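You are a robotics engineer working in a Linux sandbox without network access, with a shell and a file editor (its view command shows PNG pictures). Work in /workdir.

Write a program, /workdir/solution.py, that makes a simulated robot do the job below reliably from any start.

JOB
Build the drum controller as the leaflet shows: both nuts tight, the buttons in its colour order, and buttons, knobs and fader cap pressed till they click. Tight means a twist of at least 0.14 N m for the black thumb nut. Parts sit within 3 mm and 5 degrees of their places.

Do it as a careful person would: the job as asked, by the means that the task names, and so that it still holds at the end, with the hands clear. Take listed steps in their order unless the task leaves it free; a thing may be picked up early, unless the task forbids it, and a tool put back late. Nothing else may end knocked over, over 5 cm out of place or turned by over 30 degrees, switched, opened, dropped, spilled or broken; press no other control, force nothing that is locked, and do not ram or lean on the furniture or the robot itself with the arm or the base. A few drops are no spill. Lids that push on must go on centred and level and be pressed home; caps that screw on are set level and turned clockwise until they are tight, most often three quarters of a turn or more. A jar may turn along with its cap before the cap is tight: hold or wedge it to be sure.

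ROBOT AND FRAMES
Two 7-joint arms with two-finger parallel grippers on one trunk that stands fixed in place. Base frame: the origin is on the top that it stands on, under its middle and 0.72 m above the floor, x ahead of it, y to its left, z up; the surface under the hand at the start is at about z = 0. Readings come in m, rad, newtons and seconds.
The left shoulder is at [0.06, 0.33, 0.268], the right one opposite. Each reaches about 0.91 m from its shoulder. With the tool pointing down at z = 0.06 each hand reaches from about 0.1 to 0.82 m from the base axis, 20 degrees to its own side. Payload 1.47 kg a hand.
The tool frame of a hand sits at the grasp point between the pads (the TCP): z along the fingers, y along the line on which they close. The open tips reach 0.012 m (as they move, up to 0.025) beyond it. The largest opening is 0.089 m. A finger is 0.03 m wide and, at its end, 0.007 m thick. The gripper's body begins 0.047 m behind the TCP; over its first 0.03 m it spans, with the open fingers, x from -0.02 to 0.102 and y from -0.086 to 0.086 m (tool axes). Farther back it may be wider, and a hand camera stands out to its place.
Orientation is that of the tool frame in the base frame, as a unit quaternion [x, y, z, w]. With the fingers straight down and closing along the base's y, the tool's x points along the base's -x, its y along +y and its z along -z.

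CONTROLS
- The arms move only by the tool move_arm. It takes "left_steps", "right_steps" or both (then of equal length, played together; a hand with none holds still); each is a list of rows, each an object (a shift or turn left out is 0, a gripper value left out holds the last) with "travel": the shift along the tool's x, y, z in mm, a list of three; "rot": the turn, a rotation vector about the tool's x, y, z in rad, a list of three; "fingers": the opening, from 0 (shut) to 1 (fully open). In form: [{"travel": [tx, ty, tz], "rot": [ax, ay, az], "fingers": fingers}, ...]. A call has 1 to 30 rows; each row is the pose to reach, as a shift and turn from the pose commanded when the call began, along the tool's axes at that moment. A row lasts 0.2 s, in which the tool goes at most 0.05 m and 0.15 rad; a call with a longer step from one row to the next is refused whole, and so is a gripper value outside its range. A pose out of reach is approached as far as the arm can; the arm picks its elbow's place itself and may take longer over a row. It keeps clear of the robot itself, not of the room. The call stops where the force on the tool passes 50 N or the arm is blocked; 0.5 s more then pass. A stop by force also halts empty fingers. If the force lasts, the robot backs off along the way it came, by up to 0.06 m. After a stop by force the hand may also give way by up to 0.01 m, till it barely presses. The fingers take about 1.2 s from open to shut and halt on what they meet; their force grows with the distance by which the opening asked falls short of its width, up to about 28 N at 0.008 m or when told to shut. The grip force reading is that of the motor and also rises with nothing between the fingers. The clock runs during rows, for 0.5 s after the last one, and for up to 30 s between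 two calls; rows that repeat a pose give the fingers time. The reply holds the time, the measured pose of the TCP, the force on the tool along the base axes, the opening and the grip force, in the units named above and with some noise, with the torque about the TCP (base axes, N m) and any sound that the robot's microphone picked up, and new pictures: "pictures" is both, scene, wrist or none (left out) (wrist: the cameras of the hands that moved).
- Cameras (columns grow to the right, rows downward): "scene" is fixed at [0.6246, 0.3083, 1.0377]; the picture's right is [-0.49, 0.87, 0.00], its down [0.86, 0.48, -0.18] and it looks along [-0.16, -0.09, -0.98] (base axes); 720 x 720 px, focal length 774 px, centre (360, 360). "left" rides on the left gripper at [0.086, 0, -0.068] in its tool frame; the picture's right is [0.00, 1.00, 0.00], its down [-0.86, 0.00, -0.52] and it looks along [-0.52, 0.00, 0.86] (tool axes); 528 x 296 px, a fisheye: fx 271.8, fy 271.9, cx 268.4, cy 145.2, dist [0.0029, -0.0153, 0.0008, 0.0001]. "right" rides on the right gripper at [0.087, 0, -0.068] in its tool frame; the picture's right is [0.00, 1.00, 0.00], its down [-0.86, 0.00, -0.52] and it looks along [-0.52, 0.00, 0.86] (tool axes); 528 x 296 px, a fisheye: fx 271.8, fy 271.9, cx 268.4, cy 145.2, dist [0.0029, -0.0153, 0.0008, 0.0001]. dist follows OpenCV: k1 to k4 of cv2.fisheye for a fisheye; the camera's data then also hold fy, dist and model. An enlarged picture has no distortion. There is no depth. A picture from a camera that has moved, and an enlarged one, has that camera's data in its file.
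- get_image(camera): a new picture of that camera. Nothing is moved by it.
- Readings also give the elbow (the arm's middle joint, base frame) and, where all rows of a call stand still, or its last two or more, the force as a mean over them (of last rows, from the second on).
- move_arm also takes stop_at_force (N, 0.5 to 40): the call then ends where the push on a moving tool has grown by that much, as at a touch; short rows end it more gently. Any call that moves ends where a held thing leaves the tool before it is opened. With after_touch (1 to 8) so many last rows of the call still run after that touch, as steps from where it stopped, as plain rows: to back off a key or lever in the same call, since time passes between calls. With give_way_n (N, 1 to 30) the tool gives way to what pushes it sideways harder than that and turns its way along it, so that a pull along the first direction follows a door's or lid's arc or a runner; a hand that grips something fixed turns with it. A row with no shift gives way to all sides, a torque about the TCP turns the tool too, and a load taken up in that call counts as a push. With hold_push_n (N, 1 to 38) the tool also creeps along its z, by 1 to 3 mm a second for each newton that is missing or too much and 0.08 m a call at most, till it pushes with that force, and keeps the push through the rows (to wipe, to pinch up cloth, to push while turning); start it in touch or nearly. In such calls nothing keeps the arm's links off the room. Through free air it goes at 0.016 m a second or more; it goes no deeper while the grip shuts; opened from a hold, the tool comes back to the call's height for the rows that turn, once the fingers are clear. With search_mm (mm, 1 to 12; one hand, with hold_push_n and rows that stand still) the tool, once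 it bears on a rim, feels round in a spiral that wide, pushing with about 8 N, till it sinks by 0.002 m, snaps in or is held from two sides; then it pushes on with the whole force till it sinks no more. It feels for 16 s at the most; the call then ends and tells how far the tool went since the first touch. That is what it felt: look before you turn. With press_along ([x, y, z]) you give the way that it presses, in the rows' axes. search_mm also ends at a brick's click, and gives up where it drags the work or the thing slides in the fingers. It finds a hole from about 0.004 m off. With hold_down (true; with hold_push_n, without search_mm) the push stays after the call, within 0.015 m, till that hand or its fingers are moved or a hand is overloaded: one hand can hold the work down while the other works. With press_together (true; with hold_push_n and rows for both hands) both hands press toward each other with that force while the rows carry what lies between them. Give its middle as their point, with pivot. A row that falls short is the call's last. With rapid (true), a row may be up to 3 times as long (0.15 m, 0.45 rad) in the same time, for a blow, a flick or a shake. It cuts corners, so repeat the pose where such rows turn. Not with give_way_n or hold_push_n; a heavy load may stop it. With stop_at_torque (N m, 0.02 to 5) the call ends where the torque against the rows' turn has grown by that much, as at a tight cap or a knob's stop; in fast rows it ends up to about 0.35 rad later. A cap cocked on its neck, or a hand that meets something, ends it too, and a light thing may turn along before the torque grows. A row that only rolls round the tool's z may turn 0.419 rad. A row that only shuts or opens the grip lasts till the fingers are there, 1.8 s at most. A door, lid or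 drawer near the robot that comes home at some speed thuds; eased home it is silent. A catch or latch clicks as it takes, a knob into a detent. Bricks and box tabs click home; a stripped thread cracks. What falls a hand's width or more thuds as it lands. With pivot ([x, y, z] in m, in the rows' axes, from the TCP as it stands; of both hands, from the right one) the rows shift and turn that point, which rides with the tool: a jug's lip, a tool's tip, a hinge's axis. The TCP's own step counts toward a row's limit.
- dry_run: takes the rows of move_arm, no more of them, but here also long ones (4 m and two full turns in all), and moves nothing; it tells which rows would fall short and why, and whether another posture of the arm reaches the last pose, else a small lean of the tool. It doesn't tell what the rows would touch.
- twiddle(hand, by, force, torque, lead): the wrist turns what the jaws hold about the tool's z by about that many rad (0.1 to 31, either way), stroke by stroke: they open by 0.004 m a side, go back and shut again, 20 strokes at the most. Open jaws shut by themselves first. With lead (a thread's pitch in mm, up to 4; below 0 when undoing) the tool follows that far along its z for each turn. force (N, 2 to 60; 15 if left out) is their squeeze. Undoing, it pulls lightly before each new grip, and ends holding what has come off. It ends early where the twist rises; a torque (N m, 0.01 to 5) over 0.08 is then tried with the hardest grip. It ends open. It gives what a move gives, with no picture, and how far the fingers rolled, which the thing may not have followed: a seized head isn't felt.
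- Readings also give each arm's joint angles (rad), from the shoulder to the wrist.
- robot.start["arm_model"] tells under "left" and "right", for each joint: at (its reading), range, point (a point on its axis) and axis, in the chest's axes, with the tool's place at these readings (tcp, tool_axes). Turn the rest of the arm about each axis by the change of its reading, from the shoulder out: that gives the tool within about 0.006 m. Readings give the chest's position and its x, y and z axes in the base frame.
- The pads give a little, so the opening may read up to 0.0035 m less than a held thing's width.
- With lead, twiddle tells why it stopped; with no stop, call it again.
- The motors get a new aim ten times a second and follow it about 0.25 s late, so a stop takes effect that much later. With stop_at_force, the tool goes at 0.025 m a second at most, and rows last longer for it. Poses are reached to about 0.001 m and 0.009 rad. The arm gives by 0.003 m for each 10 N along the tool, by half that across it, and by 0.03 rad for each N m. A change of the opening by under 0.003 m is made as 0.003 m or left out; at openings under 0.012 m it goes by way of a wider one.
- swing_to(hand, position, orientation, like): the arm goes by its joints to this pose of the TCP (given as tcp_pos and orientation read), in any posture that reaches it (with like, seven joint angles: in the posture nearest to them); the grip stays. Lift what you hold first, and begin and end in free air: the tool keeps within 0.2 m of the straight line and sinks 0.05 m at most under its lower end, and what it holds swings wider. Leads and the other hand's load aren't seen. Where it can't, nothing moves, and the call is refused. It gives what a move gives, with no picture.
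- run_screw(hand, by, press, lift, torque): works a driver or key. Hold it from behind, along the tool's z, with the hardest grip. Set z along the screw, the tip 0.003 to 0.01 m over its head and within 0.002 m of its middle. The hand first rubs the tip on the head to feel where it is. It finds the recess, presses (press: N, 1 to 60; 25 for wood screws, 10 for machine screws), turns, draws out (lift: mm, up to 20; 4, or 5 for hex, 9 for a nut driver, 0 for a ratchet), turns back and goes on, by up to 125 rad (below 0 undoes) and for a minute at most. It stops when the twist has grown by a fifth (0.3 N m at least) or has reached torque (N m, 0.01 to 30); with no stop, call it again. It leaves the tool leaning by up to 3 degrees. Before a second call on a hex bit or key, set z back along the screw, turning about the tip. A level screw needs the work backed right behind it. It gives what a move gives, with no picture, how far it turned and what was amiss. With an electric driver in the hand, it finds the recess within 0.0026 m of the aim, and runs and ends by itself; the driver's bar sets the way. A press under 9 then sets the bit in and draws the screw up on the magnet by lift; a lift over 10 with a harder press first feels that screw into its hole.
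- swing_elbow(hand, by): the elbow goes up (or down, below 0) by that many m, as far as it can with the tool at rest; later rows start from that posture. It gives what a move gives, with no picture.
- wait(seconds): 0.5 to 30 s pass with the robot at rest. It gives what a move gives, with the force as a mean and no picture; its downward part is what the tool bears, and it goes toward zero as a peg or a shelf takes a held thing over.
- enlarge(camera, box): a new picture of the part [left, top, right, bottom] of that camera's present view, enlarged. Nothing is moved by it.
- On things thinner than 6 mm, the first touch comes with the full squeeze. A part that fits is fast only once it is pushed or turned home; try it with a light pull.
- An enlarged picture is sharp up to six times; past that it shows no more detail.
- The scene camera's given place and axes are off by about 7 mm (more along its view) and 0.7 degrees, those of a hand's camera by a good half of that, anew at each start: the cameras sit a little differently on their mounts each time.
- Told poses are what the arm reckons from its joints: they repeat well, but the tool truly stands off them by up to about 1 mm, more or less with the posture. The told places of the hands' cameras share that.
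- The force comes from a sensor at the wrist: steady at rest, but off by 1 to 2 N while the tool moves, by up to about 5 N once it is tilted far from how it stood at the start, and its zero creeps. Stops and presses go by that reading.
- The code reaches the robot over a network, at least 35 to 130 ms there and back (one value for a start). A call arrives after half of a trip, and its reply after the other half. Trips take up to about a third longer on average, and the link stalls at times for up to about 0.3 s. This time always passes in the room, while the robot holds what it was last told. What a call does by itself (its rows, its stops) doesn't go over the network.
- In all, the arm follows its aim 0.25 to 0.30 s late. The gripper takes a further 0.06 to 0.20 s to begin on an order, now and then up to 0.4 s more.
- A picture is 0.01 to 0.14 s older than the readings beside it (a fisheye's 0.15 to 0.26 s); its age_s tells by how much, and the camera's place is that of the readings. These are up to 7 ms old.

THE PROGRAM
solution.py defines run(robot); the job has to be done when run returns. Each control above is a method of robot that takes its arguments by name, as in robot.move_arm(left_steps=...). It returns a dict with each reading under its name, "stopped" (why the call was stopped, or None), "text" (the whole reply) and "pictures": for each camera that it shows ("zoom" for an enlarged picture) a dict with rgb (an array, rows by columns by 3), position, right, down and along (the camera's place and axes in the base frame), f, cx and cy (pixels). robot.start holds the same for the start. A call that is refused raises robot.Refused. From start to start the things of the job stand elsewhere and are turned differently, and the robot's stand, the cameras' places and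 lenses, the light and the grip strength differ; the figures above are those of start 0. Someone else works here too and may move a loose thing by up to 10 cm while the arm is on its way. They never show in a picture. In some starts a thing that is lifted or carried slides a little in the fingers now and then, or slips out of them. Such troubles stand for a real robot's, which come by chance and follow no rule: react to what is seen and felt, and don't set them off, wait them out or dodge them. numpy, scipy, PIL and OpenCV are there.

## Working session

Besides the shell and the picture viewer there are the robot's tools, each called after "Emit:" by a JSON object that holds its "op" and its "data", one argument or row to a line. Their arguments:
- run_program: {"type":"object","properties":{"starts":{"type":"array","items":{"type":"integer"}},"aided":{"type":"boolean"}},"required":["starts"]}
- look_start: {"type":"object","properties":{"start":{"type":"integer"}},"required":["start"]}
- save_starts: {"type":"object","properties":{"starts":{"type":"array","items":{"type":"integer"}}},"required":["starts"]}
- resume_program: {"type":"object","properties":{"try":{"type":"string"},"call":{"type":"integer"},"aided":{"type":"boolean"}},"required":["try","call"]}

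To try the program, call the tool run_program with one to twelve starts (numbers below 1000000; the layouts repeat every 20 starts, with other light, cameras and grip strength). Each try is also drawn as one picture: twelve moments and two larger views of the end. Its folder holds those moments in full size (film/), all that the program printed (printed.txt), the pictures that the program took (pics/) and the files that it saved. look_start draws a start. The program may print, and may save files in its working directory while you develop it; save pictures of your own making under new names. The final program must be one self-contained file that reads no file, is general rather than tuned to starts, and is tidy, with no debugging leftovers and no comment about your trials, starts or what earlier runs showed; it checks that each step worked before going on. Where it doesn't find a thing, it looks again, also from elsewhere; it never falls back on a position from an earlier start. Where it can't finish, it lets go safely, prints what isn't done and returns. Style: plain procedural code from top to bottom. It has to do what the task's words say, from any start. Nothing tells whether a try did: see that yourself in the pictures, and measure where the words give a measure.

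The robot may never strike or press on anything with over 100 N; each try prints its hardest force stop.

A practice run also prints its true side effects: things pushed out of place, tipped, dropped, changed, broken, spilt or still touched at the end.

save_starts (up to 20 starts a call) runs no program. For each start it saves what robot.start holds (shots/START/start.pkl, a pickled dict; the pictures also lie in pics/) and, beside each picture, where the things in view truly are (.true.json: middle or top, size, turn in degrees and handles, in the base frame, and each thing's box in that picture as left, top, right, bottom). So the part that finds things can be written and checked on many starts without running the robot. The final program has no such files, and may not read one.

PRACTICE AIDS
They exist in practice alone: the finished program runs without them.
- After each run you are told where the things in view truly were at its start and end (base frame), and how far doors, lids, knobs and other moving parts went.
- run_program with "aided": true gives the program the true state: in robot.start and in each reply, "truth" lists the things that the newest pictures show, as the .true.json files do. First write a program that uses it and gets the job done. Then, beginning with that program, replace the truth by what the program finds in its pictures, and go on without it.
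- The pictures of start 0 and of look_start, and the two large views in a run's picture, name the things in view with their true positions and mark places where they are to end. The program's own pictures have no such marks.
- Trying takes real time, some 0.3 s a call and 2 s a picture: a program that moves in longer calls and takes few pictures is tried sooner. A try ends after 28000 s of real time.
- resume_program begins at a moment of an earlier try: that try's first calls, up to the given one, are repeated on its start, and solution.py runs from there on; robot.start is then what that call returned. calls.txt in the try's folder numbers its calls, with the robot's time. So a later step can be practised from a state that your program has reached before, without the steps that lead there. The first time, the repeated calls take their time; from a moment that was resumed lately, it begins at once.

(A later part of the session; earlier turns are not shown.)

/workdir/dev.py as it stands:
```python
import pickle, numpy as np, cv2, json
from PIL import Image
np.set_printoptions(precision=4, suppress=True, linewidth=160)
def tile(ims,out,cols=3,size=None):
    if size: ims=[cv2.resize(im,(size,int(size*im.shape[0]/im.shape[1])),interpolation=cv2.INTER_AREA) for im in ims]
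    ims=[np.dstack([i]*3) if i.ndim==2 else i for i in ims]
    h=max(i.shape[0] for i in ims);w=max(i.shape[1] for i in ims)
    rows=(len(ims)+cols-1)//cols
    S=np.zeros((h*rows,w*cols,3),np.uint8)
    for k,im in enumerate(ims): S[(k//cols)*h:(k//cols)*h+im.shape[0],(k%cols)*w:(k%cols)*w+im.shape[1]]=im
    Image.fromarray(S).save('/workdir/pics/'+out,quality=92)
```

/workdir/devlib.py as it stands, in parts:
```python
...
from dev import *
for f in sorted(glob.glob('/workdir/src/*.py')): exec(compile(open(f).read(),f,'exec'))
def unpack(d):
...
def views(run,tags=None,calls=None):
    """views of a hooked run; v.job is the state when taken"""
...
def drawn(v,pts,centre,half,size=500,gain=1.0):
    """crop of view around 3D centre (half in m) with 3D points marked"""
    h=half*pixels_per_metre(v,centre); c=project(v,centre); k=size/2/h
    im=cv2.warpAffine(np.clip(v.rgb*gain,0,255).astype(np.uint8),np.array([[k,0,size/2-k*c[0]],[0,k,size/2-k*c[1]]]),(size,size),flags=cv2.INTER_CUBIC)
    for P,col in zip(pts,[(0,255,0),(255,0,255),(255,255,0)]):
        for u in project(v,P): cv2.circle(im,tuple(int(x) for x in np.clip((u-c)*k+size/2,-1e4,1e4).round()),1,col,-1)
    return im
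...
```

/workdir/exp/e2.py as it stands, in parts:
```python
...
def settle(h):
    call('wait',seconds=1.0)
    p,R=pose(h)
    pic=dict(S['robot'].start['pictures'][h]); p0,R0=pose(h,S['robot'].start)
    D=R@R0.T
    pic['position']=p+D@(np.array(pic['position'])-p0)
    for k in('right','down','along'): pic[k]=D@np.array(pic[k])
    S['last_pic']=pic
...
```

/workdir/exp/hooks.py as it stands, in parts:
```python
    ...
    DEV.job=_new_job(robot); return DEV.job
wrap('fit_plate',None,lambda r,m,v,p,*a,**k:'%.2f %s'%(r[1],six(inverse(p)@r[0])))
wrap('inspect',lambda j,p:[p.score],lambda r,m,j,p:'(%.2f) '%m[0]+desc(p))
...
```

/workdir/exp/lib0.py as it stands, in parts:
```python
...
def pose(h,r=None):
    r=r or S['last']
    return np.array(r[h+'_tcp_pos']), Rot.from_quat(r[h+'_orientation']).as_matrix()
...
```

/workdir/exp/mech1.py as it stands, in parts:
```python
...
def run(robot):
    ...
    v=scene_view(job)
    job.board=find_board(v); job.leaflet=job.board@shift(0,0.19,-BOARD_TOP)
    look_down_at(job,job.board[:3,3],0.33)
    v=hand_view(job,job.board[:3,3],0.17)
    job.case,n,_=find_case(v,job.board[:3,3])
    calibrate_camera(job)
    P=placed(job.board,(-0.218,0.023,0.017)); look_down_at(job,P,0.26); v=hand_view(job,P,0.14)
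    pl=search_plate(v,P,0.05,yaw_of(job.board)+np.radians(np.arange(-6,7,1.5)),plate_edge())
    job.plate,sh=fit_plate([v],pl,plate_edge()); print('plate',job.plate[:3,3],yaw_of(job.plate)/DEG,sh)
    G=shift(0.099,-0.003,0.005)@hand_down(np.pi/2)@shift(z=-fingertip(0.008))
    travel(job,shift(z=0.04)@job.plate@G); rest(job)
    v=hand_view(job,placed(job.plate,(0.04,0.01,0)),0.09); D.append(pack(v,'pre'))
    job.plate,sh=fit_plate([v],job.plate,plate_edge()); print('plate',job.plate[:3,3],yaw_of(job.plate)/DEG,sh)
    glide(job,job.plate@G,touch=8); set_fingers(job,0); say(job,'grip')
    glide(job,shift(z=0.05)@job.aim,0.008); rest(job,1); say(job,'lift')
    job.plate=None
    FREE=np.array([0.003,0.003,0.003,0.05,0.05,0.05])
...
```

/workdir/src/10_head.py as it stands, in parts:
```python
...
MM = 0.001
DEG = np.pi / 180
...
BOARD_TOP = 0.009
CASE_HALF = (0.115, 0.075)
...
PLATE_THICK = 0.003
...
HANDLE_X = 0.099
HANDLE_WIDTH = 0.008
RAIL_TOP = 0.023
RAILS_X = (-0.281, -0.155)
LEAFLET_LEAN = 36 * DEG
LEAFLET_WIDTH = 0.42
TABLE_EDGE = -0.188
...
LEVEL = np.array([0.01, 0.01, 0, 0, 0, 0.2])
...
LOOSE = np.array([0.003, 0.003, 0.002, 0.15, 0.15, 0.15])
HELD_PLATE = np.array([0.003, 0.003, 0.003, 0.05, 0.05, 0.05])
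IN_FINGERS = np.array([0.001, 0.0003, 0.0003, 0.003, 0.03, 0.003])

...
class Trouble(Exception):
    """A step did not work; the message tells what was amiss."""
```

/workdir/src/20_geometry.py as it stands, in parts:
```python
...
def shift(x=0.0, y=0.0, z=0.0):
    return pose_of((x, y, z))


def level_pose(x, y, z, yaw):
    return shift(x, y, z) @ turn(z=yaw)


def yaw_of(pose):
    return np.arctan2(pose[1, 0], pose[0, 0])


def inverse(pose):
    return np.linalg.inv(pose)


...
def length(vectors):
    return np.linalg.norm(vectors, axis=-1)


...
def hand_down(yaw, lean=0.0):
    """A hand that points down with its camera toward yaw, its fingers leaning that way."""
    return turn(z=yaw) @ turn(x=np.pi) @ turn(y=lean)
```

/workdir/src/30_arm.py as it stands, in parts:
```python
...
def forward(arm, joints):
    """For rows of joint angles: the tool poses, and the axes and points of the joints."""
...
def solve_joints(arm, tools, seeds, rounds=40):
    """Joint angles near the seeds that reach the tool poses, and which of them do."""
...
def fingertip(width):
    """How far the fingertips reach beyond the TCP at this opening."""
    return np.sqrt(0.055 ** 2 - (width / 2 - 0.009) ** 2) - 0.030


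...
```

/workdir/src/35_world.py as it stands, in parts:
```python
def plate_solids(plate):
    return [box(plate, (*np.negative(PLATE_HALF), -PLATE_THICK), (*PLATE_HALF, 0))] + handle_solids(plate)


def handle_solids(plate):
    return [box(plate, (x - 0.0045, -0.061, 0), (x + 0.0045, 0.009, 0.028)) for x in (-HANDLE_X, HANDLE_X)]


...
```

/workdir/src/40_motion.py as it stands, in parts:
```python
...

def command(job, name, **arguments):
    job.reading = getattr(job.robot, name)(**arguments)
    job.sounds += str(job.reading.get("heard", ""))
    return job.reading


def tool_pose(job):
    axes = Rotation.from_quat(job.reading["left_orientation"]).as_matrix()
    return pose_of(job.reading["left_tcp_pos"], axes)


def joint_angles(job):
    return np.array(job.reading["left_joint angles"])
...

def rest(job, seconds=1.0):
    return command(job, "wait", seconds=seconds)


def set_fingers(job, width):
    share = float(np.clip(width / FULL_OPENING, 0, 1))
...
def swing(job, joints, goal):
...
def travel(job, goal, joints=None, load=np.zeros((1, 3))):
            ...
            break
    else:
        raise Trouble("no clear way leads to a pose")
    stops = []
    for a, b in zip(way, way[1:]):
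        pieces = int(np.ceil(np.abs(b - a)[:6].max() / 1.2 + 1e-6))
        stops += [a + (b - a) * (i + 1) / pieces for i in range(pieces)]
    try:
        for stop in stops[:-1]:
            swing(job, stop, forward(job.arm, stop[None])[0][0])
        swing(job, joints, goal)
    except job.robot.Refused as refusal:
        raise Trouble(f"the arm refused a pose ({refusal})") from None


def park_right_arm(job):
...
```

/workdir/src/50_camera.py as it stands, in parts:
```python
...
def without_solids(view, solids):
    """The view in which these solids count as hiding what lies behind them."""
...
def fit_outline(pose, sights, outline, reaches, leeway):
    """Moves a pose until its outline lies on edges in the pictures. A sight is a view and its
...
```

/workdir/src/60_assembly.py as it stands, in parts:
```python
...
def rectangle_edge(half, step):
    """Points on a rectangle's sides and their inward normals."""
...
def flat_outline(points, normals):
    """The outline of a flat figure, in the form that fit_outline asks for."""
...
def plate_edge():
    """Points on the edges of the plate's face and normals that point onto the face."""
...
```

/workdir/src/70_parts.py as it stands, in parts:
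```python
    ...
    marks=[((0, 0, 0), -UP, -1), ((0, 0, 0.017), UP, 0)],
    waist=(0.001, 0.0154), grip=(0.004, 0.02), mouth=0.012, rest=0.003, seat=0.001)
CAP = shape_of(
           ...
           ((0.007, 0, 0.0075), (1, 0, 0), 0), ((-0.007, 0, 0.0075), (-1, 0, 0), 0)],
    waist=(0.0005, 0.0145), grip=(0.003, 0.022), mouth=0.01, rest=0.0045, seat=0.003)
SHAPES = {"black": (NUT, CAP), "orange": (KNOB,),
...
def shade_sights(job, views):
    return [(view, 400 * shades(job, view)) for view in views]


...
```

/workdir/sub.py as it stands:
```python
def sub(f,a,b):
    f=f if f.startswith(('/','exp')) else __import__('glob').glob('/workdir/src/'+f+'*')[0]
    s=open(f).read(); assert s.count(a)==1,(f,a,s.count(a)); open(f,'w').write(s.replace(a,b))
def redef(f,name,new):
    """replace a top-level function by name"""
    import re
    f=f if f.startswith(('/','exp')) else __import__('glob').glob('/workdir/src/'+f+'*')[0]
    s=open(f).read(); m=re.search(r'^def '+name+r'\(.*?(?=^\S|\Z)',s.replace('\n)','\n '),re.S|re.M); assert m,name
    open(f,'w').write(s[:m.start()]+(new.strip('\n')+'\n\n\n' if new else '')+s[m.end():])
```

```bash
cd /workdir && cp -r src src_018 && cat > /tmp/e.py <<'E'
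import sys; sys.path.insert(0,'/workdir')
from sub import *
# head
sub('10','''HELD_PLATE = np.array([0.003, 0.003, 0.003, 0.05, 0.05, 0.05])
''','''LOOSE_PLATE = np.array([0.001, 0.001, 0.001, 0.015, 0.015, 0.015])
''')
sub('10','''RAILS_X = (-0.281, -0.155)
''','''RAILS_X = (-0.281, -0.155)
PLATE_ON_RAILS = (-0.218, 0.025, RAIL_TOP + PLATE_THICK - BOARD_TOP)
''')
sub('70','mouth=0.012, rest=0.003, seat=0.001','mouth=0.012, rest=0.003, seat=0.002')
sub('70','mouth=0.01, rest=0.0045, seat=0.003','mouth=0.01, rest=0.003, seat=0.0016')
# motion
redef('40','command','''
def command(job, name, **arguments):
    """Calls a control of the robot and keeps its readings and what it heard."""
    try:
        reply = getattr(job.robot, name)(**arguments)
    except job.robot.Refused as refusal:
        raise Trouble(f"the robot refused a call ({refusal})") from None
    if "left_tcp_pos" in reply:
        job.reading = reply
    job.sounds += str(reply.get("heard", ""))
    return reply
''')
sub('40','''    try:
        for stop in stops[:-1]:
            swing(job, stop, forward(job.arm, stop[None])[0][0])
        swing(job, joints, goal)
    except job.robot.Refused as refusal:
        raise Trouble(f"the arm refused a pose ({refusal})") from None
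''','''    for stop in stops[:-1]:
        swing(job, stop, forward(job.arm, stop[None])[0][0])
    swing(job, joints, goal)
''')
redef('40','rest','''
def rest(job, seconds=1.0):
    """Lets the arm settle. Gives the upward force on the tool."""
    return command(job, "wait", seconds=seconds)["left_wrist_force"][2]
''')
redef('40','raised','''
def posture_near(job, joints, tool):
    return solve_joints(job.arm, tool[None], joints[None], rounds=10)[0][0]


def raised(job, joints, height):
    """A posture near the given one with the tool that much higher."""
    return posture_near(job, joints, shift(z=height) @ forward(job.arm, joints[None])[0][0])
''')
# plate fitting
redef('60','fit_plate','''
def fit_plate(view, plate, leeway, reaches):
    sights = [(without_solids(view, handle_solids(plate)), view.rgb[..., 0])]
    return fit_outline(plate, sights, flat_outline(*plate_edge()), np.array(reaches) * MM, leeway)


def fit_loose_plate(view, plate):
    """Fits the plate in all six motions, from a rough pose."""
    plate, _ = fit_plate(view, plate, LOOSE_PLATE, (15, 12, 10, 8, 8, 6, 6, 5, 4, 3))
    return fit_plate(view, plate, 3 * LOOSE_PLATE, (2, 2, 1, 0.7, 0.7))


def case_shows(job, view):
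    """Whether the rim of the case shows where it is expected."""
    rim = flat_outline(*rectangle_edge(CASE_HALF, 2 * MM))
    case, share = fit_outline(job.case, shade_sights(job, [view]), rim, [2 * MM, 2 * MM], LEVEL / 20)
    return share > 0.4 and length(case[:3, 3] - job.case[:3, 3]) < 3 * MM
''')
E
python3 /tmp/e.py; sed -i 's/fit_plate(\[v\]/fit_plate(v/' /tmp/a.py; cat > /tmp/a.py <<'E'
import sys; sys.path.insert(0,'/workdir')
from devlib import *
np.set_printoptions(precision=2,suppress=True)
grips=[shift(x,-0.003,0.005)@hand_down(yaw)@shift(z=-fingertip(HANDLE_WIDTH)) for x in(HANDLE_X,-HANDLE_X) for yaw in(np.pi/2,-np.pi/2)]
rng=np.random.default_rng(0); ims=[]; last=None
rim = flat_outline(*rectangle_edge(CASE_HALF, 2 * MM))
for v in views('018_start4*',['look_at_held_plate']):
    n=0 if v.run!=last else n+1; last=v.run
    if n!=1: continue
    t=[t for t in v.truth if t['name']=='face plate'][0]
    g=min(grips,key=lambda g:length((v.tool@inverse(g))[:2,3]-t['centre'][:2])+abs(np.sin((yaw_of(v.tool@inverse(g))-t['yaw']*DEG)/2)))
    p,s=fit_loose_plate(v,v.tool@inverse(g)); job=v.job
    w=without_solids(v,plate_solids(p)); S=shade_sights(job,[w])
    c,sh=fit_outline(job.case,S,rim,[2*MM,2*MM],LEVEL/20)
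    F=[fit_outline(job.case@level_pose(*rng.uniform(-.07,.07,2),0,rng.normal()*0.1),S,rim,[2*MM,2*MM],LEVEL/20)[1] for k in range(100)]
    print(v.run,'%.2f case %.2f'%(s,sh),(inverse(job.case)@c)[:3,3]*1e3,np.percentile(F,[50,90,95,100]))
    ims.append(drawn(v,[rim(v,job.case)[0]],v.point,0.07,380))
tile(ims,'a.png',5,380)
E
python3 /tmp/a.py
```

```text
018_start40 0.95 case 0.97 [-0.08  0.15  0.  ] [0.25 0.45 0.63 0.86]
018_start41 0.94 case 1.00 [-0.16 -0.02  0.  ] [0.36 0.62 0.71 1.  ]
018_start43 0.90 case 1.00 [ 0.12 -0.1   0.  ] [0.35 0.67 0.7  0.87]
018_start45 0.98 case 0.99 [-0.16  0.43  0.  ] [0.23 0.43 0.5  1.  ]
018_start46 0.94 case 0.99 [-0.14  0.4   0.  ] [0.35 0.55 0.58 0.71]
018_start48 0.96 case 0.79 [-0.02 -0.12  0.  ] [0.25 0.57 0.64 0.83]
018_start49 0.93 case 1.00 [-0.16  0.22  0.  ] [0.16 0.42 0.49 0.78]
```

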